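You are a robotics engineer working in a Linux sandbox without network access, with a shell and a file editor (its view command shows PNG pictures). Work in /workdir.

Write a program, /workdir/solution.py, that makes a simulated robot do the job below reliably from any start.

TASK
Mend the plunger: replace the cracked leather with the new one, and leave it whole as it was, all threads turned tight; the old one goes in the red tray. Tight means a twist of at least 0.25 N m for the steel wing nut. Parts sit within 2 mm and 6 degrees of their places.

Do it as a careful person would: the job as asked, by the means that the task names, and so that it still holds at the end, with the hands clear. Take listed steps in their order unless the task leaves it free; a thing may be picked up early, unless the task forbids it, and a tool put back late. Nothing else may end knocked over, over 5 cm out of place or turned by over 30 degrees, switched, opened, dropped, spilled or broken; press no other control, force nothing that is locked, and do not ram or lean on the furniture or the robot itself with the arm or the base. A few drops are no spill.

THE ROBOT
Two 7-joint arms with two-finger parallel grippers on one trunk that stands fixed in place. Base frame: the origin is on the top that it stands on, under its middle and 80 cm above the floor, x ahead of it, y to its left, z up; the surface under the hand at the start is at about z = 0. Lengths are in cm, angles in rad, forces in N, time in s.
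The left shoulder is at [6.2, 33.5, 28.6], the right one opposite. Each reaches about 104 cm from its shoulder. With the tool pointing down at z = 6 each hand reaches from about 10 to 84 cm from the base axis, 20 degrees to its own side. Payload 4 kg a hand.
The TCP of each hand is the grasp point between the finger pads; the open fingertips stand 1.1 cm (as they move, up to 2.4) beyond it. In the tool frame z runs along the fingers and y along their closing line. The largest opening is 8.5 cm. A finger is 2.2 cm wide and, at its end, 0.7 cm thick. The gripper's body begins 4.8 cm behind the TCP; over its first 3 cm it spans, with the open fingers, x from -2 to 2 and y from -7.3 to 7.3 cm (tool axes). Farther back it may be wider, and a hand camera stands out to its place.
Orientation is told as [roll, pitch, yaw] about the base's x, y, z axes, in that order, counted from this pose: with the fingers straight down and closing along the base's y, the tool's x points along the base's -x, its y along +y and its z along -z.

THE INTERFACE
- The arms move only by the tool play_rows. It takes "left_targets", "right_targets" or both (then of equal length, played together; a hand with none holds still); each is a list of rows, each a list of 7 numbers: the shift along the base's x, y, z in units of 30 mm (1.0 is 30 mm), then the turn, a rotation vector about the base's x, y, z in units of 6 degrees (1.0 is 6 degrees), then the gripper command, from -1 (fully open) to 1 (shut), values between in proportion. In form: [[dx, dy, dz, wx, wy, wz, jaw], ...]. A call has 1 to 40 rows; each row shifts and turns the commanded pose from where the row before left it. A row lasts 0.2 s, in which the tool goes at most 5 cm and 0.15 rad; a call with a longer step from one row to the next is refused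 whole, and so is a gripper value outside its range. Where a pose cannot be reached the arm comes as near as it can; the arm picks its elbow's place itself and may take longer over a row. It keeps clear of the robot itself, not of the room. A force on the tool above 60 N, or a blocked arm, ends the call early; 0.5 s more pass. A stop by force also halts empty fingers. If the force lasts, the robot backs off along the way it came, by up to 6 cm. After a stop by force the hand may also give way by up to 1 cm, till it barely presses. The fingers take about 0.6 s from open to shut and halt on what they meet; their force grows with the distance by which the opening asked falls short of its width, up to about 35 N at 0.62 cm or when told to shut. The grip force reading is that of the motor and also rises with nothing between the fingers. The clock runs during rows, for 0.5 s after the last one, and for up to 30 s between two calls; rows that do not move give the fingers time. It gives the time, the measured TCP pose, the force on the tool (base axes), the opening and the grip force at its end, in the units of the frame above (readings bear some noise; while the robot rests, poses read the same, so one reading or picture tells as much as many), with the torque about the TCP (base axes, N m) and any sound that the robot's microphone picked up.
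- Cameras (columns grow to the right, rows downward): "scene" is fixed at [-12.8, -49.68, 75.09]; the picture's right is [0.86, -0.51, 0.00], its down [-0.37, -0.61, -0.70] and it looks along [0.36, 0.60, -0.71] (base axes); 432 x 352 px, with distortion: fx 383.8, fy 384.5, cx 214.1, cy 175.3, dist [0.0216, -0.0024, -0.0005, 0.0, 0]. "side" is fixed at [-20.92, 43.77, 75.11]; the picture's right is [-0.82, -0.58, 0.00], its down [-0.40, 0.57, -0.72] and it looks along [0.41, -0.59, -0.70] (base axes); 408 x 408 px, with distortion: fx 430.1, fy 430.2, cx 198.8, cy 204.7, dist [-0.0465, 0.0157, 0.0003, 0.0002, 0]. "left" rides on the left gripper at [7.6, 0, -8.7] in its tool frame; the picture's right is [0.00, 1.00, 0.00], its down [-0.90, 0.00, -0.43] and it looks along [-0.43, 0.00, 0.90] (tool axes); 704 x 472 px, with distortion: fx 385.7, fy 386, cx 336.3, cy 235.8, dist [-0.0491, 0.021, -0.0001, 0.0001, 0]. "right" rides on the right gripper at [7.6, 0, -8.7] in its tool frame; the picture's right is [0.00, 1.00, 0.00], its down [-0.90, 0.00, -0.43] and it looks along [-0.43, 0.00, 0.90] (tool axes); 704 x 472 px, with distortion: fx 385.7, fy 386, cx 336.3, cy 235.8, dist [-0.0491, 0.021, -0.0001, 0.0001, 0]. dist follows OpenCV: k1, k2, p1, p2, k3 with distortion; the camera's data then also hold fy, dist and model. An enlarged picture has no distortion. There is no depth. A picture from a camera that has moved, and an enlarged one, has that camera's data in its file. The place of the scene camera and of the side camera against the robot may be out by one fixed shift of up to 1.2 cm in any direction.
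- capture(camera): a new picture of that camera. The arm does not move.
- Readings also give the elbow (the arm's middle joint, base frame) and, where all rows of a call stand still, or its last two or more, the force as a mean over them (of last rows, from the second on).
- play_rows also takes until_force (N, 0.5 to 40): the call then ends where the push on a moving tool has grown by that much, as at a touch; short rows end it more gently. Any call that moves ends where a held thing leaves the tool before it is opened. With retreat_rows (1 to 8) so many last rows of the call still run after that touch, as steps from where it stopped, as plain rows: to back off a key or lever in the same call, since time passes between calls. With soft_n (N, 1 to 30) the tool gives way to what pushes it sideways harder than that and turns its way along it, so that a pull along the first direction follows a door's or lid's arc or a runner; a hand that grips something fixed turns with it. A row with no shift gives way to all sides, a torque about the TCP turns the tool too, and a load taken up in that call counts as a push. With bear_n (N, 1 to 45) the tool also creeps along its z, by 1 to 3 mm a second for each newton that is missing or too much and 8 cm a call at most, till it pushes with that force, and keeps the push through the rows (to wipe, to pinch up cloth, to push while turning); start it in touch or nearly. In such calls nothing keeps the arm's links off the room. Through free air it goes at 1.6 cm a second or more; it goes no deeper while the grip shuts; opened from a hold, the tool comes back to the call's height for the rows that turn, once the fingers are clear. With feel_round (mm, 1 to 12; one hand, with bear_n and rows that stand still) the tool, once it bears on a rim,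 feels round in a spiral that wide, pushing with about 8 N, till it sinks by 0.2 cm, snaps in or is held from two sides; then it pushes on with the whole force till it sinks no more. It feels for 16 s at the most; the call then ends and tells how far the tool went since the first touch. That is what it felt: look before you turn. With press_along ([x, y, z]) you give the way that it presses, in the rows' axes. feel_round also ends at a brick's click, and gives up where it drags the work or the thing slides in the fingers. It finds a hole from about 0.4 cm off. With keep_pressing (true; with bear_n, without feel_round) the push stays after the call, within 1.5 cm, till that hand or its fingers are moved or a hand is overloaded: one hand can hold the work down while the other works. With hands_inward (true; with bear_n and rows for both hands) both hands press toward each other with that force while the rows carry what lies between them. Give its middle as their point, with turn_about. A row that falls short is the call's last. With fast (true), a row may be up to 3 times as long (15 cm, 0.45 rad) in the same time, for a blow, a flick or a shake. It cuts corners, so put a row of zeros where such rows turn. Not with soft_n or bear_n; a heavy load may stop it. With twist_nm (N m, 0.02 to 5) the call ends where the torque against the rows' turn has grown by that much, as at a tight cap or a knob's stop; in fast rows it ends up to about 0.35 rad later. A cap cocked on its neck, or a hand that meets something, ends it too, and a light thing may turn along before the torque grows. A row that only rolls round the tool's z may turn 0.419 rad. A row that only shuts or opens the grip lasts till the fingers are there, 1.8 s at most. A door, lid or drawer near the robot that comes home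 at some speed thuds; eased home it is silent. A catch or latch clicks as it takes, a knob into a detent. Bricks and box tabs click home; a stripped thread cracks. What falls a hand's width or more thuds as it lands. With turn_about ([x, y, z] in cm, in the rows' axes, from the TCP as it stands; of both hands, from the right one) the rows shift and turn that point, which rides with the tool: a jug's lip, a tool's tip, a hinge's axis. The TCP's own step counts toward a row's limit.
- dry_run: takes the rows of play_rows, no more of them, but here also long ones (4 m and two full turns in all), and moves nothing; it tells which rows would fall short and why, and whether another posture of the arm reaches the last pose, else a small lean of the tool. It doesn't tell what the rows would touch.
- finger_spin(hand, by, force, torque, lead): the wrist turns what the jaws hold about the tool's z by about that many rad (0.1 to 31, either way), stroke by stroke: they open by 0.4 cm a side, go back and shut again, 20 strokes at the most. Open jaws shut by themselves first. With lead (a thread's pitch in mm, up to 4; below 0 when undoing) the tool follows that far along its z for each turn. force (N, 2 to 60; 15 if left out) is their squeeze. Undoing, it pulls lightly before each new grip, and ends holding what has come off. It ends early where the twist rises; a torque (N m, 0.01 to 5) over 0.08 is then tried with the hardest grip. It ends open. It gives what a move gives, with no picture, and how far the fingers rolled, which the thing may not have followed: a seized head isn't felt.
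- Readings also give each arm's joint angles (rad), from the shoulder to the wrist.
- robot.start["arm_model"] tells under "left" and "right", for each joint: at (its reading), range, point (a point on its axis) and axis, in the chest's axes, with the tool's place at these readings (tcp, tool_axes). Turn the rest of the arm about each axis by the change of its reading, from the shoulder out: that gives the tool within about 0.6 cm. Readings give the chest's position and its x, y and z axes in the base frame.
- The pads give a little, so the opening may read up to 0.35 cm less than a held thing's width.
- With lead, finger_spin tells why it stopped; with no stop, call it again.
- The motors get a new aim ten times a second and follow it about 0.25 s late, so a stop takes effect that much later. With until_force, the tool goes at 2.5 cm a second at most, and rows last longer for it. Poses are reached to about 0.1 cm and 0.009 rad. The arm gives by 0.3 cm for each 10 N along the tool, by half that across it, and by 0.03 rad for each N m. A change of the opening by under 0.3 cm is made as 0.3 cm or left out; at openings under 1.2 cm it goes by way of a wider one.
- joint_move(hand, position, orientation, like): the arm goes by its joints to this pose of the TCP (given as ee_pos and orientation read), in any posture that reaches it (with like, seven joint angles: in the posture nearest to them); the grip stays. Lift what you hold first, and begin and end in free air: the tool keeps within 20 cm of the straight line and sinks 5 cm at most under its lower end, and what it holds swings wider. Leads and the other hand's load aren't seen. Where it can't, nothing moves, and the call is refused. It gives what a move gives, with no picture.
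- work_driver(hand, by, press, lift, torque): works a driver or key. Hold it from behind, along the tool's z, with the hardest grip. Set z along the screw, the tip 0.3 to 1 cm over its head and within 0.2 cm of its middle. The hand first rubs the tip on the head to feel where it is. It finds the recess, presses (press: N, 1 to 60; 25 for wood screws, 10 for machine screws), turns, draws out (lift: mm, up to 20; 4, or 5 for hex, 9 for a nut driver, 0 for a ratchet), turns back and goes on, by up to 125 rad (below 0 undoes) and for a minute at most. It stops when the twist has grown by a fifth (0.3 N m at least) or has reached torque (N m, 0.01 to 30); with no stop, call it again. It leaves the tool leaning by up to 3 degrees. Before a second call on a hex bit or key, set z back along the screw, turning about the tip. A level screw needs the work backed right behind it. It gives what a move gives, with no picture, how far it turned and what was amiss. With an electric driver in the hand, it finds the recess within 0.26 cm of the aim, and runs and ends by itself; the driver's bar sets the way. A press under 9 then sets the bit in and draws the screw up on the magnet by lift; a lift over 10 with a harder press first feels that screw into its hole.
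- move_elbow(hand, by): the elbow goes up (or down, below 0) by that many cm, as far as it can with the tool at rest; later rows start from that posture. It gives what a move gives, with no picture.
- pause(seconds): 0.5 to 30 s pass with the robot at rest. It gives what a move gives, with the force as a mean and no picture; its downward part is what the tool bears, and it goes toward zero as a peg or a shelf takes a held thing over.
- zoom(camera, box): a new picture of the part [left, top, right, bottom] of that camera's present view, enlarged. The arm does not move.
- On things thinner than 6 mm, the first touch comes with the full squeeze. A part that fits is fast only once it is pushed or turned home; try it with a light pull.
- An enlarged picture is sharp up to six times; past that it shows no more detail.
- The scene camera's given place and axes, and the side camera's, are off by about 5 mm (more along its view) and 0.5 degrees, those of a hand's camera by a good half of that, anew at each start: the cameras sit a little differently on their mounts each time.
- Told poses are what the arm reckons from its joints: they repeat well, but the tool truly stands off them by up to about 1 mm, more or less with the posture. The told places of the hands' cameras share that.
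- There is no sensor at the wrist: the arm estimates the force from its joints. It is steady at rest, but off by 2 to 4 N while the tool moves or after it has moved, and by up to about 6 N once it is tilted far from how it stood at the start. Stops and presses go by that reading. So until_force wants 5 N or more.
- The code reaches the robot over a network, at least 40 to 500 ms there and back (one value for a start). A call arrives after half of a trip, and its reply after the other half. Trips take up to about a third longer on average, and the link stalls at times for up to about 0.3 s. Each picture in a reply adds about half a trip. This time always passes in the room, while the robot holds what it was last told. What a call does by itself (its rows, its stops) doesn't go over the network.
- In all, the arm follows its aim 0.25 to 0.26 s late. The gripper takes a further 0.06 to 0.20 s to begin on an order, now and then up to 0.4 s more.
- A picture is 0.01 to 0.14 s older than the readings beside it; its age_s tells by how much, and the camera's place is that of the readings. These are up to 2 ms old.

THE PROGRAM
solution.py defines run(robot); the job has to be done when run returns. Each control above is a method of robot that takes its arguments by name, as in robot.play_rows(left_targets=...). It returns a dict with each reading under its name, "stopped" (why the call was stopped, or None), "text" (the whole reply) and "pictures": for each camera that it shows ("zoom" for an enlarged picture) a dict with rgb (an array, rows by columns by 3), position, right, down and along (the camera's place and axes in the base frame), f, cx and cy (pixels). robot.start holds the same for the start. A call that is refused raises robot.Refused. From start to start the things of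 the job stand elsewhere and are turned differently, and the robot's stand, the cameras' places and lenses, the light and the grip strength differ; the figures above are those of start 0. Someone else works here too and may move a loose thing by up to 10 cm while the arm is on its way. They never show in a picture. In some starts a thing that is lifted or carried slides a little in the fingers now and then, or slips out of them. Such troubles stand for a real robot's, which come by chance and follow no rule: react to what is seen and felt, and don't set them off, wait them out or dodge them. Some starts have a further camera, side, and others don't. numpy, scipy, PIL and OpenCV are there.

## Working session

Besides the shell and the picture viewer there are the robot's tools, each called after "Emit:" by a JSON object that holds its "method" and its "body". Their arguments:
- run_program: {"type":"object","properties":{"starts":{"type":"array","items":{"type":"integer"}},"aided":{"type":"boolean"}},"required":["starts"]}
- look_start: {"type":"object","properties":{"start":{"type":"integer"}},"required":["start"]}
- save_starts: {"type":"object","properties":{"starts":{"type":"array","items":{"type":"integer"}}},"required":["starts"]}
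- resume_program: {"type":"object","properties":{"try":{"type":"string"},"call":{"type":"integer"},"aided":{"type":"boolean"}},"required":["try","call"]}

Start 0 reads:
t: 0.0
left_ee_pos: [36.69, 8.17, 35.12]
left_orientation: [0.002, 0.001, 0.0]
left_force: [0.0, 0.0, 0.1]
left_wrist_torque: [-0.01, -0.01, -0.01]
left_opening: 8.52
left_gripper_force: 0.0
left_joint angles: [0.452, 0.215, -0.288, 1.484, 0.061, 1.454, 2.402]
left_elbow: [14.09, 29.71, 69.7]
right_ee_pos: [42.01, -18.66, 31.16]
right_orientation: [0.0, 0.0, 0.0]
right_force: [0.0, 0.0, 0.0]
right_wrist_torque: [0.02, 0.0, 0.0]
right_opening: 8.52
right_gripper_force: 0.0
right_joint angles: [-0.426, 0.394, -1.141, 1.595, 0.365, 1.386, 2.386]
right_elbow: [19.91, -40.3, 67.6]
chest position: [0.0, -0.01, 28.59]
chest axes: [[1.0, 0.0, 0.0], [0.0, 1.0, 0.0], [0.0, 0.0, 1.0]]
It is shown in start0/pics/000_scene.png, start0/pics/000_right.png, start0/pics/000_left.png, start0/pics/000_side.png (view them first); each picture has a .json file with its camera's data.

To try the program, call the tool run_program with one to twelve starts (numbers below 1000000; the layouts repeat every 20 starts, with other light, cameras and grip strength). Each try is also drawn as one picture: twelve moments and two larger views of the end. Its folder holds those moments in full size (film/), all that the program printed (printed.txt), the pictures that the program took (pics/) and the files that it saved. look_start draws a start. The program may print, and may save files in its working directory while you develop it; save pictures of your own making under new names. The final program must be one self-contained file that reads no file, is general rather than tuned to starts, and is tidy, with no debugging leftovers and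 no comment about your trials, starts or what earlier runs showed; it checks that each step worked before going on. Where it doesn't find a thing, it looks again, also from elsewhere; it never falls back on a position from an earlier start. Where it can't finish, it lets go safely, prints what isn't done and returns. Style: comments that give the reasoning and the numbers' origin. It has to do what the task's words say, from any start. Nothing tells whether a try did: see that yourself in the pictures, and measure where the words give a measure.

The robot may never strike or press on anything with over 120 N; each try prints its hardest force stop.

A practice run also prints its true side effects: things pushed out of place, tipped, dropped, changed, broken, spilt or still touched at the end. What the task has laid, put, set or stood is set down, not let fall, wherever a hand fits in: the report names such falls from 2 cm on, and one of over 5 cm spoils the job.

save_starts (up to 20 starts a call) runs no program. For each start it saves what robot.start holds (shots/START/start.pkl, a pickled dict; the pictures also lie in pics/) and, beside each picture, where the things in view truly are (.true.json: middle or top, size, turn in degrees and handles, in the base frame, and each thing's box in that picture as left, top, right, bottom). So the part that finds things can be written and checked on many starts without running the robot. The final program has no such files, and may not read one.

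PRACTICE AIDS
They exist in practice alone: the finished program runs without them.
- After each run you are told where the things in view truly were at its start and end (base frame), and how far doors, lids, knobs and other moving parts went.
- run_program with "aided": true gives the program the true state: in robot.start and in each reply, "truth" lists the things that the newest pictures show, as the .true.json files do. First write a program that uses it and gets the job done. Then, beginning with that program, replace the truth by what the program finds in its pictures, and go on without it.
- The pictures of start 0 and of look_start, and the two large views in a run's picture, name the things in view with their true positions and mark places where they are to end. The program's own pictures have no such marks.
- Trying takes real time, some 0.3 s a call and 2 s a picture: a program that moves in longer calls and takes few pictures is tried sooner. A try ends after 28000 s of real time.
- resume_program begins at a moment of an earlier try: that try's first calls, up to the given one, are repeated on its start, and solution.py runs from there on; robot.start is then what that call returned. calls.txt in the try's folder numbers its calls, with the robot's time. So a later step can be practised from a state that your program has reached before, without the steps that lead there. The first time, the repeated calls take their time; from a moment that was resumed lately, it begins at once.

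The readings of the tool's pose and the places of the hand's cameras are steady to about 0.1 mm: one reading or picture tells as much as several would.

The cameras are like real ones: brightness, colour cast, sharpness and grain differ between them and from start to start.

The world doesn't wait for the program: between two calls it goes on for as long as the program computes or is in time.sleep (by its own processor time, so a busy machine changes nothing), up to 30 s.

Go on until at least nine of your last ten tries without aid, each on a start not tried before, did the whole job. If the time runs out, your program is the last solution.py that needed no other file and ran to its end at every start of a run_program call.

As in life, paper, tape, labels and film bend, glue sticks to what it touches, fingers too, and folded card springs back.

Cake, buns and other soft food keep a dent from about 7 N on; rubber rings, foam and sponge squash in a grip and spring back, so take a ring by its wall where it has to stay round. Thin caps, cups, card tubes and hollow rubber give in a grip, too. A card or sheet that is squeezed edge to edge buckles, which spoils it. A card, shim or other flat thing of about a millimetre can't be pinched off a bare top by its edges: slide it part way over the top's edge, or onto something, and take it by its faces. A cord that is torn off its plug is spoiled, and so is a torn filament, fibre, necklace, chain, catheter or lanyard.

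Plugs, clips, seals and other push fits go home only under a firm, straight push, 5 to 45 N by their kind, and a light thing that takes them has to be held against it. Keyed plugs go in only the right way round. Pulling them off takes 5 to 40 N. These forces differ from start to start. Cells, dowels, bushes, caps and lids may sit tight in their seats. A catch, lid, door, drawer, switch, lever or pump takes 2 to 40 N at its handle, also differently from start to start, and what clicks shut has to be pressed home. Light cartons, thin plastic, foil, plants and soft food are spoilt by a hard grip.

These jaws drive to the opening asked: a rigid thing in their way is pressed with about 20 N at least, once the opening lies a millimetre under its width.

```bash
cd /workdir; ls -laR . | head -50; for f in start0/pics/*.json; do echo $f; cat $f; echo; done; nproc; python -V
```

```text
.:
total 16
drwxr-xr-x  4 agent agent 4096 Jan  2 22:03 .
drwxr-xr-x 22 root  root  4096 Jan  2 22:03 ..
drwxr-xr-x  2 agent agent 4096 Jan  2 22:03 pics
drwxr-xr-x  3 agent agent 4096 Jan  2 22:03 start0

./pics:
total 8
drwxr-xr-x 2 agent agent 4096 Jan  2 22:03 .
drwxr-xr-x 4 agent agent 4096 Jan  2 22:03 ..

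./start0:
total 12
drwxr-xr-x 3 agent agent 4096 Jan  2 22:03 .
drwxr-xr-x 4 agent agent 4096 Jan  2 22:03 ..
drwxr-xr-x 2 agent agent 4096 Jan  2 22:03 pics

./start0/pics:
total 1492
drwxr-xr-x 2 agent agent   4096 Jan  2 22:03 .
drwxr-xr-x 3 agent agent   4096 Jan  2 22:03 ..
-rw-r--r-- 1 agent agent    270 Jan  1  1970 000_left.json
-rw-r--r-- 1 agent agent 496192 Jan  1  1970 000_left.png
-rw-r--r-- 1 agent agent    268 Jan  1  1970 000_right.json
-rw-r--r-- 1 agent agent 448166 Jan  1  1970 000_right.png
-rw-r--r-- 1 agent agent    269 Jan  1  1970 000_scene.json
-rw-r--r-- 1 agent agent 255619 Jan  1  1970 000_scene.png
-rw-r--r-- 1 agent agent    273 Jan  1  1970 000_side.json
-rw-r--r-- 1 agent agent 293038 Jan  1  1970 000_side.png
start0/pics/000_left.json
{"position": [29.11, 8.21, 43.78], "right": [-0.0003, 1.0, 0.0027], "down": [0.9032, -0.0009, 0.4294], "along": [0.4294, 0.0026, -0.9032], "f": 385.7, "cx": 336.3, "cy": 235.8, "fy": 386.0, "dist": [-0.0491, 0.021, -0.0001, 0.0001, 0], "model": "radial", "age_s": 0.028}
start0/pics/000_right.json
{"position": [34.47, -18.71, 39.84], "right": [0.0008, 1.0, 0.001], "down": [0.9024, -0.0011, 0.431], "along": [0.431, 0.0005, -0.9024], "f": 385.7, "cx": 336.3, "cy": 235.8, "fy": 386.0, "dist": [-0.0491, 0.021, -0.0001, 0.0001, 0], "model": "radial", "age_s": 0.044}
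start0/pics/000_scene.json
{"position": [-12.8, -49.68, 75.09], "right": [0.8581, -0.5135, 0.0], "down": [-0.3662, -0.6119, -0.701], "along": [0.36, 0.6015, -0.7131], "f": 383.8, "cx": 214.1, "cy": 175.3, "fy": 384.5, "dist": [0.0216, -0.0024, -0.0005, 0.0, 0], "model": "radial", "age_s": 0.042}
start0/pics/000_side.json
{"position": [-20.92, 43.77, 75.11], "right": [-0.818, -0.5752, 0.0], "down": [-0.4001, 0.569, -0.7184], "along": [0.4133, -0.5877, -0.6956], "f": 430.1, "cx": 198.8, "cy": 204.7, "fy": 430.2, "dist": [-0.0465, 0.0157, 0.0003, 0.0002, 0], "model": "radial", "age_s": 0.023}
2
Python 3.13.15
```

View /workdir/start0/pics/000_scene.png

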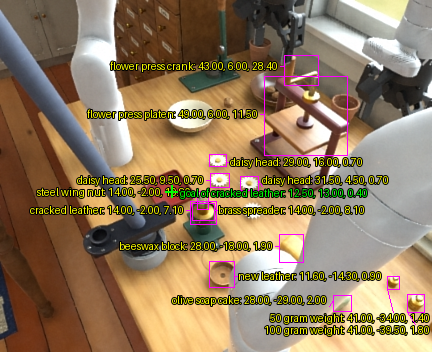

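View /workdir/start0/pics/000_right.png

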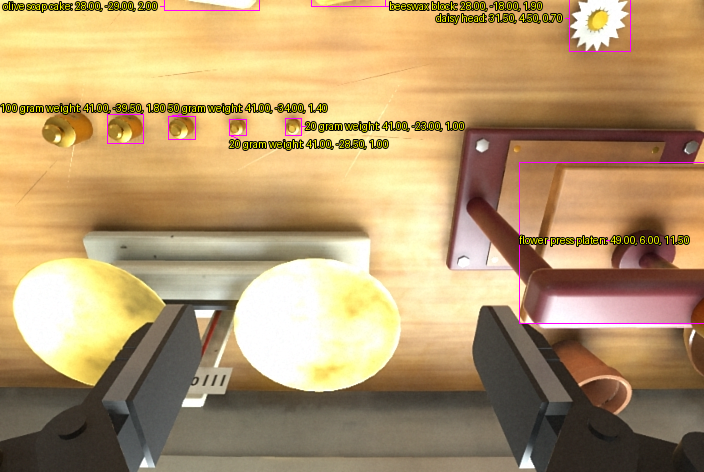

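View /workdir/start0/pics/000_left.png

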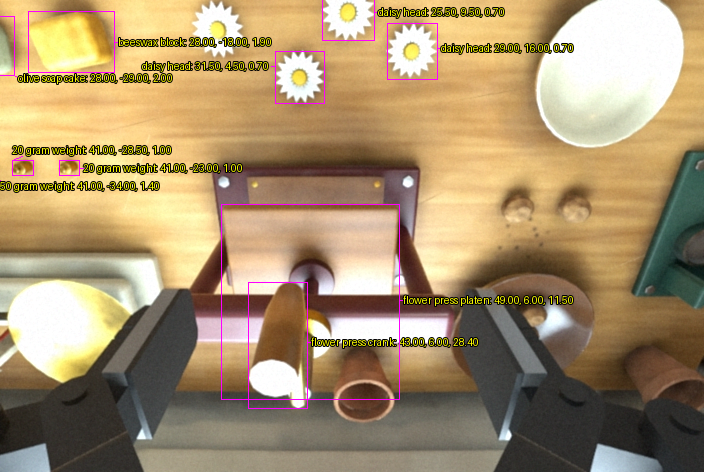

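View /workdir/start0/pics/000_side.png

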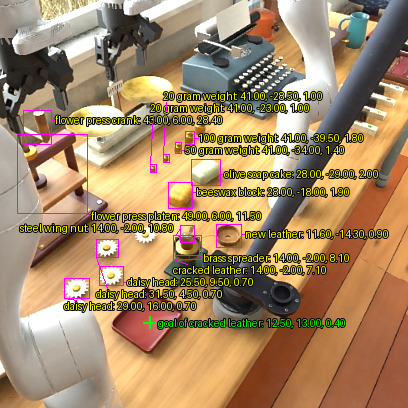

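Emit:
{"method": "save_starts", "body": {"starts": [0,1,2,3,4,5,6,7,8,9,10,11,12,13,14,15,16,17,18,19]}}

```text
shots/0: start.pkl, pics/000_scene.true.json, pics/000_right.true.json, pics/000_left.true.json, pics/000_side.true.json
shots/1: start.pkl, pics/000_scene.true.json, pics/000_right.true.json, pics/000_left.true.json, pics/000_side.true.json
shots/2: start.pkl, pics/000_scene.true.json, pics/000_right.true.json, pics/000_left.true.json, pics/000_side.true.json
shots/3: start.pkl, pics/000_scene.true.json, pics/000_right.true.json, pics/000_left.true.json, pics/000_side.true.json
shots/4: start.pkl, pics/000_scene.true.json, pics/000_right.true.json, pics/000_left.true.json, pics/000_side.true.json
shots/5: start.pkl, pics/000_scene.true.json, pics/000_right.true.json, pics/000_left.true.json, pics/000_side.true.json
shots/6: start.pkl, pics/000_scene.true.json, pics/000_right.true.json, pics/000_left.true.json, pics/000_side.true.json
shots/7: start.pkl, pics/000_scene.true.json, pics/000_right.true.json, pics/000_left.true.json, pics/000_side.true.json
shots/8: start.pkl, pics/000_scene.true.json, pics/000_right.true.json, pics/000_left.true.json, pics/000_side.true.json
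shots/9: start.pkl, pics/000_scene.true.json, pics/000_right.true.json, pics/000_left.true.json, pics/000_side.true.json
shots/10: start.pkl, pics/000_scene.true.json, pics/000_right.true.json, pics/000_left.true.json, pics/000_side.true.json
shots/11: start.pkl, pics/000_scene.true.json, pics/000_right.true.json, pics/000_left.true.json, pics/000_side.true.json
shots/12: start.pkl, pics/000_scene.true.json, pics/000_right.true.json, pics/000_left.true.json, pics/000_side.true.json
shots/13: start.pkl, pics/000_scene.true.json, pics/000_right.true.json, pics/000_left.true.json, pics/000_side.true.json
shots/14: start.pkl, pics/000_scene.true.json, pics/000_right.true.json, pics/000_left.true.json, pics/000_side.true.json
shots/15: start.pkl, pics/000_scene.true.json, pics/000_right.true.json, pics/000_left.true.json, pics/000_side.true.json
shots/16: start.pkl, pics/000_scene.true.json, pics/000_right.true.json, pics/000_left.true.json, pics/000_side.true.json
shots/17: start.pkl, pics/000_scene.true.json, pics/000_right.true.json, pics/000_left.true.json, pics/000_side.true.json
shots/18: start.pkl, pics/000_scene.true.json, pics/000_right.true.json, pics/000_left.true.json, pics/000_side.true.json
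shots/19: start.pkl, pics/000_scene.true.json, pics/000_right.true.json, pics/000_left.true.json, pics/000_side.true.json
```

```bash
cd /workdir; ls shots/0 shots/0/pics; cat shots/0/pics/000_scene.true.json; echo; python -c "
import pickle
d=pickle.load(open('shots/0/start.pkl','rb'))
for k,v in d.items():
    if k=='pictures':
        for c,p in v.items(): print(c,{a:(b.shape if hasattr(b,'shape') else b) for a,b in p.items()})
    else: print(k,repr(v))
"
```

```text
shots/0:
pics
start.pkl

shots/0/pics:
000_left.json
000_left.png
000_left.true.json
000_right.json
000_right.png
000_right.true.json
000_scene.json
000_scene.png
000_scene.true.json
000_side.json
000_side.png
000_side.true.json
{"time_s": 0.0, "things": [{"name": "new leather", "centre": [11.6, -14.3, 0.9], "size": [5.7, 5.7, 1.7], "yaw": 33.0, "tilt": 0, "foot_top_z": [0.0, 1.7], "box": [209, 261, 234, 287]}, {"name": "brass spreader", "centre": [14.0, -2.0, 8.1], "size": [4.8, 4.8, 3.0], "yaw": -90.0, "tilt": 0, "foot_top_z": [6.6, 9.6], "box": [192, 203, 214, 220]}, {"name": "steel wing nut", "centre": [14.0, -2.0, 10.8], "size": [4.6, 2.0, 2.4], "yaw": -90.0, "tilt": 0, "foot_top_z": [9.6, 12.0], "box": [197, 191, 208, 209]}, {"name": "cracked leather", "centre": [14.0, -2.0, 7.1], "size": [5.7, 5.7, 1.7], "yaw": -90.0, "tilt": 0, "foot_top_z": [6.2, 7.9], "box": [190, 201, 216, 224]}, {"name": "scrap tray", "top": [12.5, 13.0, 0.4], "size": [10.4, 9.4], "yaw": -90.0}, {"name": "flower press crank", "centre": [43.0, 6.0, 28.4], "handles": [[40.5, 6.0, 30.6]], "moves": "turns", "axis": [0.0, 0.0, -1.0], "pivot": [49.0, 6.0, 21.0], "now": 0.0, "shut_open": [0.0, 1800.0], "box": [284, 55, 318, 85]}, {"name": "flower press platen", "centre": [49.0, 6.0, 11.5], "moves": "slides", "axis": [0.0, 0.0, -1.0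], "now": 0.0, "shut_open": [0.0, 8.6], "box": [264, 76, 347, 155]}, {"name": "20 gram weight", "centre": [41.0, -23.0, 1.0], "size": [1.4, 1.4, 2.1], "yaw": -90.0, "tilt": 0, "foot_top_z": [0.0, 2.1]}, {"name": "20 gram weight", "centre": [41.0, -28.5, 1.0], "size": [1.4, 1.4, 2.1], "yaw": -90.0, "tilt": 0, "foot_top_z": [0.0, 2.1]}, {"name": "beeswax block", "centre": [28.0, -18.0, 1.9], "size": [6.0, 4.5, 3.8], "yaw": -80.0, "tilt": 0, "foot_top_z": [0.0, 3.8], "box": [279, 234, 303, 262]}, {"name": "50 gram weight", "centre": [41.0, -34.0, 1.4], "size": [1.9, 1.9, 2.8], "yaw": -90.0, "tilt": 0, "foot_top_z": [0.0, 2.8], "box": [387, 276, 399, 289]}, {"name": "olive soap cake", "centre": [28.0, -29.0, 2.0], "size": [7.5, 5.0, 4.0], "yaw": -98.0, "tilt": 0, "foot_top_z": [0.0, 4.0], "box": [333, 295, 351, 311]}, {"name": "daisy head", "centre": [31.5, 4.5, 0.7], "size": [4.4, 4.4, 1.4], "yaw": -10.0, "tilt": 0, "foot_top_z": [0.0, 1.4], "box": [240, 176, 258, 190]}, {"name": "daisy head", "centre": [29.0, 16.0, 0.7], "size": [4.4, 4.4, 1.4], "yaw": -90.0, "tilt": 0, "foot_top_z": [0.0, 1.4], "box": [209, 154, 226, 166]}, {"name": "daisy head", "centre": [25.5, 9.5, 0.7], "size": [4.4, 4.4, 1.4], "yaw": -50.0, "tilt": 0, "foot_top_z": [0.0, 1.4], "box": [210, 173, 229, 187]}, {"name": "100 gram weight", "centre": [41.0, -39.5, 1.8], "size": [2.4, 2.4, 3.5], "yaw": -90.0, "tilt": 0, "foot_top_z": [0.0, 3.5], "box": [407, 294, 424, 312]}]}
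stopped None
text 't: 0.0\nleft_ee_pos: [36.69, 8.17, 35.12]\nleft_orientation: [0.002, 0.001, 0.0]\nleft_force: [0.0, 0.0, 0.1]\nleft_wrist_torque: [-0.01, -0.01, -0.01]\nleft_opening: 8.52\nleft_gripper_force: 0.0\nleft_joint angles: [0.452, 0.215, -0.288, 1.484, 0.061, 1.454, 2.402]\nleft_elbow: [14.09, 29.71, 69.7]\nright_ee_pos: [42.01, -18.66, 31.16]\nright_orientation: [0.0, 0.0, 0.0]\nright_force: [0.0, 0.0, 0.0]\nright_wrist_torque: [0.02, 0.0, 0.0]\nright_opening: 8.52\nright_gripper_force: 0.0\nright_joint angles: [-0.426, 0.394, -1.141, 1.595, 0.365, 1.386, 2.386]\nright_elbow: [19.91, -40.3, 67.6]\nchest position: [0.0, -0.01, 28.59]\nchest axes: [[1.0, 0.0, 0.0], [0.0, 1.0, 0.0], [0.0, 0.0, 1.0]]'
t 0.0
left_ee_pos [36.69, 8.17, 35.12]
left_orientation [0.002, 0.001, 0.0]
left_force [0.0, 0.0, 0.1]
left_wrist_torque [-0.01, -0.01, -0.01]
left_opening 8.52
left_gripper_force 0.0
left_joint angles [0.452, 0.215, -0.288, 1.484, 0.061, 1.454, 2.402]
left_elbow [14.09, 29.71, 69.7]
right_ee_pos [42.01, -18.66, 31.16]
right_orientation [0.0, 0.0, 0.0]
right_force [0.0, 0.0, 0.0]
right_wrist_torque [0.02, 0.0, 0.0]
right_opening 8.52
right_gripper_force 0.0
right_joint angles [-0.426, 0.394, -1.141, 1.595, 0.365, 1.386, 2.386]
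right_elbow [19.91, -40.3, 67.6]
chest position [0.0, -0.01, 28.59]
chest axes [[1.0, 0.0, 0.0], [0.0, 1.0, 0.0], [0.0, 0.0, 1.0]]
scene {'position': (3,), 'right': (3,), 'down': (3,), 'along': (3,), 'f': 383.8, 'cx': 214.1, 'cy': 175.3, 'fy': 384.5, 'dist': (5,), 'model': 'radial', 'age_s': 0.042, 'rgb': (352, 432, 3)}
right {'position': (3,), 'right': (3,), 'down': (3,), 'along': (3,), 'f': 385.7, 'cx': 336.3, 'cy': 235.8, 'fy': 386.0, 'dist': (5,), 'model': 'radial', 'age_s': 0.044, 'rgb': (472, 704, 3)}
left {'position': (3,), 'right': (3,), 'down': (3,), 'along': (3,), 'f': 385.7, 'cx': 336.3, 'cy': 235.8, 'fy': 386.0, 'dist': (5,), 'model': 'radial', 'age_s': 0.028, 'rgb': (472, 704, 3)}
side {'position': (3,), 'right': (3,), 'down': (3,), 'along': (3,), 'f': 430.1, 'cx': 198.8, 'cy': 204.7, 'fy': 430.2, 'dist': (5,), 'model': 'radial', 'age_s': 0.023, 'rgb': (408, 408, 3)}
arm_model {'left': {'at': [0.45169, 0.2138, -0.2878, 1.48353, 0.06091, 1.45456, 2.40105], 'range': [[-3.05433, 3.05433], [-2.19911, 2.19911], [-3.05433, 3.05433], [0.03491, 2.53073], [-3.05433, 3.05433], [-2.04204, 2.04204], [-3.05433, 3.05433]], 'point': [[6.0, 33.0, -12.83], [6.23, 33.48, 0.0], [10.53, 32.11, 20.56], [14.12, 29.69, 41.16], [28.97, 15.25, 38.75], [36.73, 8.14, 37.5], [36.7, 8.15, 20.76]], 'axis': [[0.0, 0.0, -1.0], [0.4365, 0.8997, 0.0], [0.1909, -0.0926, 0.9772], [0.668, 0.7417, -0.0602], [0.7331, -0.6699, -0.1176], [0.6746, 0.7382, 0.0002], [-0.0012, 0.0013, -1.0]], 'slides': [False, False, False, False, False, False, False], 'tcp': [36.68, 8.17, 6.55], 'tool_axes': [[-1.0, -0.0002, 0.0012], [-0.0002, 1.0, 0.0013], [-0.0012, 0.0013, -1.0]]}, 'right': {'at': [-0.42621, 0.39497, -1.14214, 1.59593, 0.3646, 1.38649, 2.38639], 'range': [[-3.05433, 3.05433], [-2.19911, 2.19911], [-3.05433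, 3.05433], [0.03491, 2.53073], [-3.05433, 3.05433], [-2.04204, 2.04204], [-3.05433, 3.05433]], 'point': [[6.0, -33.0, -12.83], [5.78, -33.49, 0.0], [12.89, -37.42, 19.42], [19.88, -40.3, 39.06], [34.43, -25.81, 35.47], [42.01, -18.66, 33.53], [42.0, -18.65, 16.78]], 'axis': [[0.0, 0.0, 1.0], [0.4134, 0.9105, 0.0], [-0.3504, 0.1591, -0.923], [-0.5925, 0.7255, 0.35], [-0.7163, -0.6733, 0.1831], [-0.685, 0.7286, -0.0005], [-0.0004, 0.0003, 1.0]], 'slides': [False, False, False, False, False, False, False], 'tcp': [42.01, -18.66, 2.58], 'tool_axes': [[-1.0, 0.0006, -0.0004], [0.0006, 1.0, -0.0003], [0.0004, -0.0003, -1.0]]}}
```

```bash
cd /workdir; cat > /tmp/list.py <<'E'
import pickle,json,glob
for s in range(20):
    d=pickle.load(open(f'shots/{s}/start.pkl','rb'))
    things={}
    for f in glob.glob(f'shots/{s}/pics/*.true.json'):
        for t in json.load(open(f))['things']:
            things[(t['name'],str(t.get('centre',t.get('top'))))]=t
    print('==',s,list(d['pictures']),d['left_ee_pos'],d['right_ee_pos'],d['left_orientation'],d['right_orientation'],d['chest position'])
    oth=[]
    for (n,_),t in sorted(things.items()):
        if any(k in n for k in('leather','spreader','nut','tray','plunger','washer')):
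            print('   ',n,t.get('centre',t.get('top')),t.get('size'),t.get('yaw'),t.get('foot_top_z'))
        else: oth.append(f"{n}{t.get('centre',t.get('top'))}")
    print('      ',' ; '.join(oth))
E
python /tmp/list.py
python - <<'E'
from PIL import Image
for cam in ('scene','side'):
  for k in range(2):
    W=Image.new('RGB',(440*4,410*3))
    for i in range(10):
        s=k*10+i
        try: W.paste(Image.open(f'/workdir/shots/{s}/pics/000_{cam}.png'),((i%4)*440,(i//4)*410))
        except Exception as e: print(e)
    W.save(f'/tmp/m_{cam}{k}.png')
E
```

```text
== 0 ['scene', 'right', 'left', 'side'] [36.69, 8.17, 35.12] [42.01, -18.66, 31.16] [0.002, 0.001, 0.0] [0.0, 0.0, 0.0] [0.0, -0.01, 28.59]
    brass spreader [14.0, -2.0, 8.1] [4.8, 4.8, 3.0] -90.0 [6.6, 9.6]
    cracked leather [14.0, -2.0, 7.1] [5.7, 5.7, 1.7] -90.0 [6.2, 7.9]
    new leather [11.6, -14.3, 0.9] [5.7, 5.7, 1.7] 33.0 [0.0, 1.7]
    scrap tray [12.5, 13.0, 0.4] [10.4, 9.4] -90.0 None
    steel wing nut [14.0, -2.0, 10.8] [4.6, 2.0, 2.4] -90.0 [9.6, 12.0]
       100 gram weight[41.0, -39.5, 1.8] ; 20 gram weight[41.0, -23.0, 1.0] ; 20 gram weight[41.0, -28.5, 1.0] ; 50 gram weight[41.0, -34.0, 1.4] ; beeswax block[28.0, -18.0, 1.9] ; daisy head[25.5, 9.5, 0.7] ; daisy head[29.0, 16.0, 0.7] ; daisy head[31.5, 4.5, 0.7] ; flower press crank[43.0, 6.0, 28.4] ; flower press platen[49.0, 6.0, 11.5] ; olive soap cake[28.0, -29.0, 2.0]
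== 1 ['scene', 'right', 'left', 'side'] [36.63, 8.47, 35.18] [34.5, -30.36, 35.21] [0.0, 0.0, -0.002] [0.002, 0.0, 0.0] [0.01, 0.01, 28.57]
    brass spreader [14.0, -2.0, 8.1] [4.8, 4.8, 3.0] -90.0 [6.6, 9.6]
    cracked leather [14.0, -2.0, 7.1] [5.7, 5.7, 1.7] -90.0 [6.2, 7.9]
    new leather [2.5, -20.1, 0.9] [5.7, 5.7, 1.7] 116.0 [0.0, 1.7]
    scrap tray [12.5, 13.0, 0.4] [10.4, 9.4] -90.0 None
    steel wing nut [14.0, -2.0, 10.8] [4.6, 2.0, 2.4] -90.0 [9.6, 12.0]
       100 gram weight[41.0, -39.5, 1.8] ; 20 gram weight[41.0, -23.0, 1.0] ; 20 gram weight[41.0, -28.5, 1.0] ; 50 gram weight[41.0, -34.0, 1.4] ; beeswax block[28.0, -18.0, 1.9] ; daisy head[25.5, 9.5, 0.7] ; daisy head[29.0, 16.0, 0.7] ; daisy head[31.5, 4.5, 0.7] ; flower press crank[43.0, 6.0, 28.4] ; flower press platen[49.0, 6.0, 11.5] ; olive soap cake[28.0, -29.0, 2.0]
== 2 ['scene', 'right', 'left', 'side'] [41.19, 20.41, 32.12] [35.79, -11.53, 39.93] [0.0, 0.0, 0.0] [0.0, 0.0, -0.002] [-0.01, -0.0, 28.58]
    brass spreader [9.0, 3.0, 8.1] [4.8, 4.8, 3.0] -90.0 [6.6, 9.6]
    cracked leather [9.0, 3.0, 7.1] [5.7, 5.7, 1.7] -90.0 [6.2, 7.9]
    new leather [10.3, -22.0, 0.9] [5.7, 5.7, 1.7] -166.0 [0.0, 1.7]
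    scrap tray [7.5, 18.0, 0.4] [10.4, 9.4] -90.0 None
    steel wing nut [9.0, 3.0, 10.8] [4.6, 2.0, 2.4] -90.0 [9.6, 12.0]
    walnut [41.0, 35.0, 1.4] [3.6, 3.2, 2.8] 110.0 [0.0, 2.8]
    walnut [41.0, 42.0, 1.4] [3.6, 3.2, 2.8] 70.0 [0.0, 2.8]
       20 gram weight[36.0, -18.0, 1.0] ; 20 gram weight[36.0, -23.5, 1.0] ; beeswax block[23.0, -13.0, 1.9] ; daisy head[20.5, 14.5, 0.7] ; daisy head[24.0, 21.0, 0.7] ; daisy head[26.5, 9.5, 0.7] ; flower press crank[38.1, 11.0, 28.4] ; flower press platen[44.0, 11.0, 11.5] ; kernel dish[26.0, 40.0, 2.1]
== 3 ['scene', 'right', 'left', 'side'] [36.77, 8.28, 34.41] [38.62, -24.97, 38.13] [-0.002, -0.002, 0.0] [0.002, 0.0, -0.002] [-0.0, -0.02, 28.58]
    brass spreader [14.0, -2.0, 8.1] [4.8, 4.8, 3.0] -90.0 [6.6, 9.6]
    cracked leather [14.0, -2.0, 7.1] [5.7, 5.7, 1.7] -90.0 [6.2, 7.9]
    new leather [10.6, -15.7, 0.9] [5.7, 5.7, 1.7] -114.0 [0.0, 1.7]
    scrap tray [12.5, 13.0, 0.4] [10.4, 9.4] -90.0 None
    steel wing nut [14.0, -2.0, 10.8] [4.6, 2.0, 2.4] -90.0 [9.6, 12.0]
       20 gram weight[41.0, -23.0, 1.0] ; 20 gram weight[41.0, -28.5, 1.0] ; 50 gram weight[41.0, -34.0, 1.4] ; beeswax block[28.0, -18.0, 1.9] ; daisy head[25.5, 9.5, 0.7] ; daisy head[27.0, -3.5, 0.7] ; daisy head[29.0, 16.0, 0.7] ; daisy head[31.5, 4.5, 0.7] ; flower press crank[43.0, 6.0, 28.4] ; flower press platen[49.0, 6.0, 11.5] ; olive soap cake[28.0, -29.0, 2.0]
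== 4 ['scene', 'right', 'left', 'side'] [44.15, 12.84, 34.23] [40.48, -21.74, 37.23] [0.0, 0.0, -0.002] [0.0, 0.0, 0.0] [-0.0, -0.0, 28.58]
    brass spreader [14.0, -2.0, 8.1] [4.8, 4.8, 3.0] -90.0 [6.6, 9.6]
    cracked leather [14.0, -2.0, 7.1] [5.7, 5.7, 1.7] -90.0 [6.2, 7.9]
    new leather [5.4, -14.0, 0.9] [5.7, 5.7, 1.7] 138.0 [0.0, 1.7]
    scrap tray [12.5, 13.0, 0.4] [10.4, 9.4] -90.0 None
    steel wing nut [14.0, -2.0, 10.8] [4.6, 2.0, 2.4] -90.0 [9.6, 12.0]
    walnut [46.0, 30.0, 1.4] [3.6, 3.2, 2.8] 110.0 [0.0, 2.8]
       20 gram weight[41.0, -23.0, 1.0] ; 20 gram weight[41.0, -28.5, 1.0] ; 50 gram weight[41.0, -34.0, 1.4] ; beeswax block[28.0, -18.0, 1.9] ; daisy head[25.5, 9.5, 0.7] ; daisy head[29.0, 16.0, 0.7] ; daisy head[31.5, 4.5, 0.7] ; flower press crank[43.0, 6.0, 28.4] ; flower press platen[49.0, 6.0, 11.5] ; olive soap cake[28.0, -29.0, 2.0]
== 5 ['scene', 'right', 'left', 'side'] [45.65, 5.39, 40.49] [41.69, -35.04, 31.32] [-0.002, -0.002, -0.002] [0.002, -0.002, -0.005] [0.0, -0.01, 28.57]
    brass spreader [14.0, -2.0, 8.1] [4.8, 4.8, 3.0] -90.0 [6.6, 9.6]
    cracked leather [14.0, -2.0, 7.1] [5.7, 5.7, 1.7] -90.0 [6.2, 7.9]
    new leather [12.2, -21.6, 0.9] [5.7, 5.7, 1.7] -76.0 [0.0, 1.7]
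    scrap tray [12.5, 13.0, 0.4] [10.4, 9.4] -90.0 None
    steel wing nut [14.0, -2.0, 10.8] [4.6, 2.0, 2.4] -90.0 [9.6, 12.0]
       100 gram weight[41.0, -39.5, 1.8] ; 20 gram weight[41.0, -23.0, 1.0] ; 20 gram weight[41.0, -28.5, 1.0] ; 200 gram weight[41.0, -45.0, 2.2] ; 50 gram weight[41.0, -34.0, 1.4] ; beeswax block[28.0, -18.0, 1.9] ; daisy head[29.0, 16.0, 0.7] ; daisy head[31.5, 4.5, 0.7] ; flower press crank[43.0, 6.0, 28.4] ; flower press platen[49.0, 6.0, 11.5] ; olive soap cake[28.0, -29.0, 2.0]
== 6 ['scene', 'right', 'left', 'side'] [42.41, 17.59, 29.59] [47.17, -26.94, 34.72] [0.0, 0.002, 0.0] [0.003, 0.0, 0.0] [-0.01, -0.0, 28.58]
    brass spreader [14.0, -2.0, 8.1] [4.8, 4.8, 3.0] -90.0 [6.6, 9.6]
    cracked leather [14.0, -2.0, 7.1] [5.7, 5.7, 1.7] -90.0 [6.2, 7.9]
    new leather [9.7, -12.3, 0.9] [5.7, 5.7, 1.7] 21.0 [0.0, 1.7]
    scrap tray [12.5, 13.0, 0.4] [10.4, 9.4] -90.0 None
    steel wing nut [14.0, -2.0, 10.8] [4.6, 2.0, 2.4] -90.0 [9.6, 12.0]
    walnut [46.0, 30.0, 1.4] [3.6, 3.2, 2.8] 110.0 [0.0, 2.8]
    walnut [46.0, 37.0, 1.4] [3.6, 3.2, 2.8] 70.0 [0.0, 2.8]
       20 gram weight[41.0, -23.0, 1.0] ; 20 gram weight[41.0, -28.5, 1.0] ; 50 gram weight[41.0, -34.0, 1.4] ; daisy head[25.5, 9.5, 0.7] ; daisy head[29.0, 16.0, 0.7] ; daisy head[31.5, 4.5, 0.7] ; flower press crank[43.0, 6.0, 28.4] ; flower press platen[49.0, 6.0, 11.5] ; kernel dish[31.0, 35.0, 2.1]
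== 7 ['scene', 'right', 'left', 'side'] [44.27, 12.38, 29.58] [41.44, -19.9, 33.72] [0.0, 0.0, 0.0] [0.002, 0.0, 0.0] [-0.0, -0.0, 28.56]
    brass spreader [14.0, -2.0, 8.1] [4.8, 4.8, 3.0] -90.0 [6.6, 9.6]
    cracked leather [14.0, -2.0, 7.1] [5.7, 5.7, 1.7] -90.0 [6.2, 7.9]
    new leather [17.9, -10.4, 0.9] [5.7, 5.7, 1.7] -157.0 [0.0, 1.7]
    scrap tray [12.5, 13.0, 0.4] [10.4, 9.4] -90.0 None
    steel wing nut [14.0, -2.0, 10.8] [4.6, 2.0, 2.4] -90.0 [9.6, 12.0]
    walnut [46.0, 30.0, 1.4] [3.6, 3.2, 2.8] 110.0 [0.0, 2.8]
       20 gram weight[41.0, -23.0, 1.0] ; 20 gram weight[41.0, -28.5, 1.0] ; 50 gram weight[41.0, -34.0, 1.4] ; beeswax block[28.0, -18.0, 1.9] ; daisy head[25.5, 9.5, 0.7] ; daisy head[29.0, 16.0, 0.7] ; daisy head[31.5, 4.5, 0.7] ; flower press crank[43.0, 6.0, 28.4] ; flower press platen[49.0, 6.0, 11.5] ; olive soap cake[28.0, -29.0, 2.0]
== 8 ['scene', 'right', 'left', 'side'] [38.74, 24.75, 36.87] [44.92, -9.75, 30.07] [0.0, 0.0, -0.002] [-0.002, 0.0, 0.001] [-0.01, -0.02, 28.59]
    brass spreader [9.0, 3.0, 8.1] [4.8, 4.8, 3.0] -90.0 [6.6, 9.6]
    cracked leather [9.0, 3.0, 7.1] [5.7, 5.7, 1.7] -90.0 [6.2, 7.9]
    new leather [11.3, -17.0, 0.9] [5.7, 5.7, 1.7] 95.0 [0.0, 1.7]
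    scrap tray [7.5, 18.0, 0.4] [10.4, 9.4] -90.0 None
    steel wing nut [9.0, 3.0, 10.8] [4.6, 2.0, 2.4] -90.0 [9.6, 12.0]
    walnut [41.0, 35.0, 1.4] [3.6, 3.2, 2.8] 110.0 [0.0, 2.8]
       100 gram weight[36.0, -34.5, 1.8] ; 20 gram weight[36.0, -18.0, 1.0] ; 20 gram weight[36.0, -23.5, 1.0] ; 50 gram weight[36.0, -29.0, 1.4] ; beeswax block[23.0, -13.0, 1.9] ; daisy head[22.0, 1.5, 0.7] ; daisy head[24.0, 21.0, 0.7] ; flower press crank[38.1, 11.0, 28.4] ; flower press platen[44.0, 11.0, 11.5] ; olive soap cake[23.0, -24.0, 2.0]
== 9 ['scene', 'right', 'left', 'side'] [45.25, 8.27, 33.63] [30.54, -21.93, 40.41] [0.0, -0.002, -0.002] [0.002, 0.0, 0.0] [0.01, -0.01, 28.59]
    brass spreader [14.0, -2.0, 8.1] [4.8, 4.8, 3.0] -90.0 [6.6, 9.6]
    cracked leather [14.0, -2.0, 7.1] [5.7, 5.7, 1.7] -90.0 [6.2, 7.9]
    new leather [15.5, -17.2, 0.9] [5.7, 5.7, 1.7] -23.0 [0.0, 1.7]
    scrap tray [12.5, 13.0, 0.4] [10.4, 9.4] -90.0 None
    steel wing nut [14.0, -2.0, 10.8] [4.6, 2.0, 2.4] -90.0 [9.6, 12.0]
    walnut [46.0, 30.0, 1.4] [3.6, 3.2, 2.8] 110.0 [0.0, 2.8]
       20 gram weight[41.0, -23.0, 1.0] ; 20 gram weight[41.0, -28.5, 1.0] ; beeswax block[28.0, -18.0, 1.9] ; daisy head[25.5, 9.5, 0.7] ; daisy head[27.0, -3.5, 0.7] ; daisy head[29.0, 16.0, 0.7] ; daisy head[31.5, 4.5, 0.7] ; flower press crank[43.0, 6.0, 28.4] ; flower press platen[49.0, 6.0, 11.5] ; olive soap cake[28.0, -29.0, 2.0]
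== 10 ['scene', 'right', 'left', 'side'] [36.1, 10.5, 37.45] [46.32, -28.43, 29.83] [0.002, 0.0, -0.002] [0.0, 0.0, -0.002] [0.0, 0.0, 28.57]
    brass spreader [14.0, -2.0, 8.1] [4.8, 4.8, 3.0] -90.0 [6.6, 9.6]
    cracked leather [14.0, -2.0, 7.1] [5.7, 5.7, 1.7] -90.0 [6.2, 7.9]
    new leather [13.0, -15.3, 0.9] [5.7, 5.7, 1.7] -113.0 [0.0, 1.7]
    scrap tray [12.5, 13.0, 0.4] [10.4, 9.4] -90.0 None
    steel wing nut [14.0, -2.0, 10.8] [4.6, 2.0, 2.4] -90.0 [9.6, 12.0]
       100 gram weight[41.0, -39.5, 1.8] ; 20 gram weight[41.0, -23.0, 1.0] ; 20 gram weight[41.0, -28.5, 1.0] ; 200 gram weight[41.0, -45.0, 2.2] ; 50 gram weight[41.0, -34.0, 1.4] ; beeswax block[28.0, -18.0, 1.9] ; daisy head[29.0, 16.0, 0.7] ; daisy head[31.5, 4.5, 0.7] ; flower press crank[43.0, 6.0, 28.4] ; flower press platen[49.0, 6.0, 11.5] ; olive soap cake[28.0, -29.0, 2.0]
== 11 ['scene', 'right', 'left', 'side'] [36.52, 9.08, 35.02] [46.86, -27.59, 31.71] [0.0, 0.0, 0.0] [0.0, -0.002, -0.002] [0.01, -0.01, 28.59]
    brass spreader [14.0, -2.0, 8.1] [4.8, 4.8, 3.0] -90.0 [6.6, 9.6]
    cracked leather [14.0, -2.0, 7.1] [5.7, 5.7, 1.7] -90.0 [6.2, 7.9]
    new leather [16.2, -23.0, 0.9] [5.7, 5.7, 1.7] 68.0 [0.0, 1.7]
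    scrap tray [12.5, 13.0, 0.4] [10.4, 9.4] -90.0 None
    steel wing nut [14.0, -2.0, 10.8] [4.6, 2.0, 2.4] -90.0 [9.6, 12.0]
       100 gram weight[41.0, -39.5, 1.8] ; 20 gram weight[41.0, -23.0, 1.0] ; 20 gram weight[41.0, -28.5, 1.0] ; 200 gram weight[41.0, -45.0, 2.2] ; 50 gram weight[41.0, -34.0, 1.4] ; daisy head[25.5, 9.5, 0.7] ; daisy head[29.0, 16.0, 0.7] ; daisy head[31.5, 4.5, 0.7] ; flower press crank[43.0, 6.0, 28.4] ; flower press platen[49.0, 6.0, 11.5] ; olive soap cake[28.0, -29.0, 2.0]
== 12 ['scene', 'right', 'left', 'side'] [38.59, 25.05, 34.98] [37.42, -4.21, 35.28] [0.002, -0.001, -0.005] [0.0, 0.0, 0.0] [0.0, -0.01, 28.57]
    brass spreader [9.0, 3.0, 8.1] [4.8, 4.8, 3.0] -90.0 [6.6, 9.6]
    cracked leather [9.0, 3.0, 7.1] [5.7, 5.7, 1.7] -90.0 [6.2, 7.9]
    new leather [7.9, -16.6, 0.9] [5.7, 5.7, 1.7] 110.0 [0.0, 1.7]
    nutcracker lever [48.9, 59.0, 20.8] None None None
    scrap tray [7.5, 18.0, 0.4] [10.4, 9.4] -90.0 None
    steel wing nut [9.0, 3.0, 10.8] [4.6, 2.0, 2.4] -90.0 [9.6, 12.0]
    walnut [41.0, 35.0, 1.4] [3.6, 3.2, 2.8] 110.0 [0.0, 2.8]
    walnut [41.0, 42.0, 1.4] [3.6, 3.2, 2.8] 70.0 [0.0, 2.8]
       20 gram weight[36.0, -18.0, 1.0] ; beeswax block[23.0, -13.0, 1.9] ; daisy head[22.0, 1.5, 0.7] ; daisy head[24.0, 21.0, 0.7] ; daisy head[26.5, 9.5, 0.7] ; flower press crank[38.1, 11.0, 28.4] ; flower press platen[44.0, 11.0, 11.5] ; kernel dish[26.0, 40.0, 2.1]
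== 13 ['scene', 'right', 'left', 'side'] [54.33, 0.22, 32.78] [41.29, -43.95, 37.26] [0.002, 0.0, 0.004] [-0.003, 0.002, 0.001] [0.0, 0.01, 28.59]
    brass spreader [14.0, -7.0, 8.1] [4.8, 4.8, 3.0] -90.0 [6.6, 9.6]
    cracked leather [14.0, -7.0, 7.1] [5.7, 5.7, 1.7] -90.0 [6.2, 7.9]
    new leather [14.8, -21.0, 0.9] [5.7, 5.7, 1.7] -168.0 [0.0, 1.7]
    scrap tray [12.5, 8.0, 0.4] [10.4, 9.4] -90.0 None
    steel wing nut [14.0, -7.0, 10.8] [4.6, 2.0, 2.4] -90.0 [9.6, 12.0]
    walnut [46.0, 25.0, 1.4] [3.6, 3.2, 2.8] 110.0 [0.0, 2.8]
       100 gram weight[41.0, -44.5, 1.8] ; 20 gram weight[41.0, -28.0, 1.0] ; 20 gram weight[41.0, -33.5, 1.0] ; 200 gram weight[41.0, -50.0, 2.2] ; 50 gram weight[41.0, -39.0, 1.4] ; daisy head[29.0, 11.0, 0.7] ; daisy head[31.5, -0.5, 0.7] ; flower press crank[43.0, 1.0, 28.4] ; flower press platen[49.0, 1.0, 11.5] ; olive soap cake[28.0, -34.0, 2.0]
== 14 ['scene', 'right', 'left', 'side'] [45.05, 30.39, 33.81] [35.8, -11.63, 36.06] [0.0, 0.002, 0.0] [0.0, 0.0, 0.0] [-0.0, -0.01, 28.58]
    brass spreader [9.0, 3.0, 8.1] [4.8, 4.8, 3.0] -90.0 [6.6, 9.6]
    cracked leather [9.0, 3.0, 7.1] [5.7, 5.7, 1.7] -90.0 [6.2, 7.9]
    new leather [13.3, -18.8, 0.9] [5.7, 5.7, 1.7] -136.0 [0.0, 1.7]
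    nutcracker lever [48.8, 59.0, 20.8] None None None
    scrap tray [7.5, 18.0, 0.4] [10.4, 9.4] -90.0 None
    steel wing nut [9.0, 3.0, 10.8] [4.6, 2.0, 2.4] -90.0 [9.6, 12.0]
    walnut [41.0, 35.0, 1.4] [3.6, 3.2, 2.8] 110.0 [0.0, 2.8]
    walnut [41.0, 42.0, 1.4] [3.6, 3.2, 2.8] 70.0 [0.0, 2.8]
       20 gram weight[36.0, -18.0, 1.0] ; 20 gram weight[36.0, -23.5, 1.0] ; 50 gram weight[36.0, -29.0, 1.4] ; beeswax block[23.0, -13.0, 1.9] ; flower press crank[38.0, 11.0, 28.4] ; flower press platen[44.0, 11.0, 11.5] ; kernel dish[26.0, 40.0, 2.1] ; olive soap cake[23.0, -24.0, 2.0]
== 15 ['scene', 'right', 'left', 'side'] [46.86, 51.27, 33.53] [37.61, -0.81, 35.31] [0.002, -0.002, 0.0] [0.0, 0.0, -0.003] [-0.0, -0.01, 28.59]
    brass spreader [9.0, 3.0, 8.1] [4.8, 4.8, 3.0] -90.0 [6.6, 9.6]
    cracked leather [9.0, 3.0, 7.1] [5.7, 5.7, 1.7] -90.0 [6.2, 7.9]
    new leather [10.1, -11.3, 0.9] [5.7, 5.7, 1.7] 78.0 [0.0, 1.7]
    nutcracker lever [48.9, 59.0, 20.8] None None None
    scrap tray [7.5, 18.0, 0.4] [10.4, 9.4] -90.0 None
    steel wing nut [9.0, 3.0, 10.8] [4.6, 2.0, 2.4] -90.0 [9.6, 12.0]
    walnut [41.0, 35.0, 1.4] [3.6, 3.2, 2.8] 110.0 [0.0, 2.8]
    walnut [41.0, 42.0, 1.4] [3.6, 3.2, 2.8] 70.0 [0.0, 2.8]
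       20 gram weight[36.0, -18.0, 1.0] ; 20 gram weight[36.0, -23.5, 1.0] ; beeswax block[23.0, -13.0, 1.9] ; daisy head[22.0, 1.5, 0.7] ; daisy head[26.5, 9.5, 0.7] ; flower press crank[38.1, 11.0, 28.4] ; flower press platen[44.0, 11.0, 11.5] ; kernel dish[26.0, 40.0, 2.1]
== 16 ['scene', 'right', 'left', 'side'] [45.31, 7.87, 33.33] [37.33, -26.91, 32.9] [0.0, 0.0, 0.0] [-0.002, -0.002, 0.0] [0.01, -0.01, 28.59]
    brass spreader [14.0, -2.0, 8.1] [4.8, 4.8, 3.0] -90.0 [6.6, 9.6]
    cracked leather [14.0, -2.0, 7.1] [5.7, 5.7, 1.7] -90.0 [6.2, 7.9]
    new leather [0.4, -15.4, 0.9] [5.7, 5.7, 1.7] 79.0 [0.0, 1.7]
    scrap tray [12.5, 13.0, 0.4] [10.4, 9.4] -90.0 None
    steel wing nut [14.0, -2.0, 10.8] [4.6, 2.0, 2.4] -90.0 [9.6, 12.0]
       100 gram weight[41.0, -39.5, 1.8] ; 20 gram weight[41.0, -23.0, 1.0] ; 20 gram weight[41.0, -28.5, 1.0] ; 200 gram weight[41.0, -45.0, 2.2] ; 50 gram weight[41.0, -34.0, 1.4] ; beeswax block[28.0, -18.0, 1.9] ; daisy head[29.0, 16.0, 0.7] ; daisy head[31.5, 4.5, 0.7] ; flower press crank[43.0, 6.0, 28.4] ; flower press platen[49.0, 6.0, 11.5] ; olive soap cake[28.0, -29.0, 2.0]
== 17 ['scene', 'right', 'left', 'side'] [45.91, -2.8, 40.5] [43.38, -61.92, 31.23] [0.0, 0.0, 0.0] [0.0, 0.0, 0.0] [-0.01, 0.01, 28.57]
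    brass spreader [14.0, -12.0, 8.1] [4.8, 4.8, 3.0] -90.0 [6.6, 9.6]
    cracked leather [14.0, -12.0, 7.1] [5.7, 5.7, 1.7] -90.0 [6.2, 7.9]
    new leather [5.4, -10.0, 0.9] [5.7, 5.7, 1.7] -41.0 [0.0, 1.7]
    scrap tray [12.5, 3.0, 0.4] [10.4, 9.4] -90.0 None
    steel wing nut [14.0, -12.0, 10.8] [4.6, 2.0, 2.4] -90.0 [9.6, 12.0]
       100 gram weight[41.0, -49.5, 1.8] ; 20 gram weight[41.0, -33.0, 1.0] ; 20 gram weight[41.0, -38.5, 1.0] ; 200 gram weight[41.0, -55.0, 2.2] ; 50 gram weight[41.0, -44.0, 1.4] ; daisy head[25.5, -0.5, 0.7] ; daisy head[29.0, 6.0, 0.7] ; daisy head[31.5, -5.5, 0.7] ; flower press crank[43.0, -4.0, 28.4] ; flower press platen[49.0, -4.0, 11.5] ; olive soap cake[28.0, -39.0, 2.0]
== 18 ['scene', 'right', 'left', 'side'] [41.26, 35.41, 36.9] [37.41, -3.35, 38.54] [0.0, -0.002, 0.0] [0.0, 0.0, 0.004] [-0.01, -0.02, 28.57]
    brass spreader [9.0, 3.0, 8.1] [4.8, 4.8, 3.0] -90.0 [6.6, 9.6]
    cracked leather [9.0, 3.0, 7.1] [5.7, 5.7, 1.7] -90.0 [6.2, 7.9]
    new leather [5.9, -13.3, 0.9] [5.7, 5.7, 1.7] -144.0 [0.0, 1.7]
    nutcracker lever [48.9, 59.0, 20.8] None None None
    scrap tray [7.5, 18.0, 0.4] [10.4, 9.4] -90.0 None
    steel wing nut [9.0, 3.0, 10.8] [4.6, 2.0, 2.4] -90.0 [9.6, 12.0]
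    walnut [41.0, 35.0, 1.4] [3.6, 3.2, 2.8] 110.0 [0.0, 2.8]
    walnut [41.0, 42.0, 1.4] [3.6, 3.2, 2.8] 70.0 [0.0, 2.8]
       20 gram weight[36.0, -18.0, 1.0] ; beeswax block[23.0, -13.0, 1.9] ; daisy head[22.0, 1.5, 0.7] ; daisy head[24.0, 21.0, 0.7] ; daisy head[26.5, 9.5, 0.7] ; flower press crank[38.1, 11.0, 28.4] ; flower press platen[44.0, 11.0, 11.5] ; kernel dish[26.0, 40.0, 2.1]
== 19 ['scene', 'right', 'left', 'side'] [45.79, 3.98, 38.03] [41.13, -43.5, 31.47] [0.0, 0.0, -0.002] [0.0, 0.0, 0.0] [-0.01, 0.01, 28.59]
    brass spreader [14.0, -7.0, 8.1] [4.8, 4.8, 3.0] -90.0 [6.6, 9.6]
    cracked leather [14.0, -7.0, 7.1] [5.7, 5.7, 1.7] -90.0 [6.2, 7.9]
    new leather [4.9, -11.9, 0.9] [5.7, 5.7, 1.7] 128.0 [0.0, 1.7]
    scrap tray [12.5, 8.0, 0.4] [10.4, 9.4] -90.0 None
    steel wing nut [14.0, -7.0, 10.8] [4.6, 2.0, 2.4] -90.0 [9.6, 12.0]
       100 gram weight[41.0, -44.5, 1.8] ; 20 gram weight[41.0, -28.0, 1.0] ; 20 gram weight[41.0, -33.5, 1.0] ; 200 gram weight[41.0, -50.0, 2.2] ; 50 gram weight[41.0, -39.0, 1.4] ; beeswax block[28.0, -23.0, 1.9] ; daisy head[29.0, 11.0, 0.7] ; daisy head[31.5, -0.5, 0.7] ; flower press crank[43.0, 1.0, 28.4] ; flower press platen[49.0, 1.0, 11.5] ; olive soap cake[28.0, -34.0, 2.0]
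```

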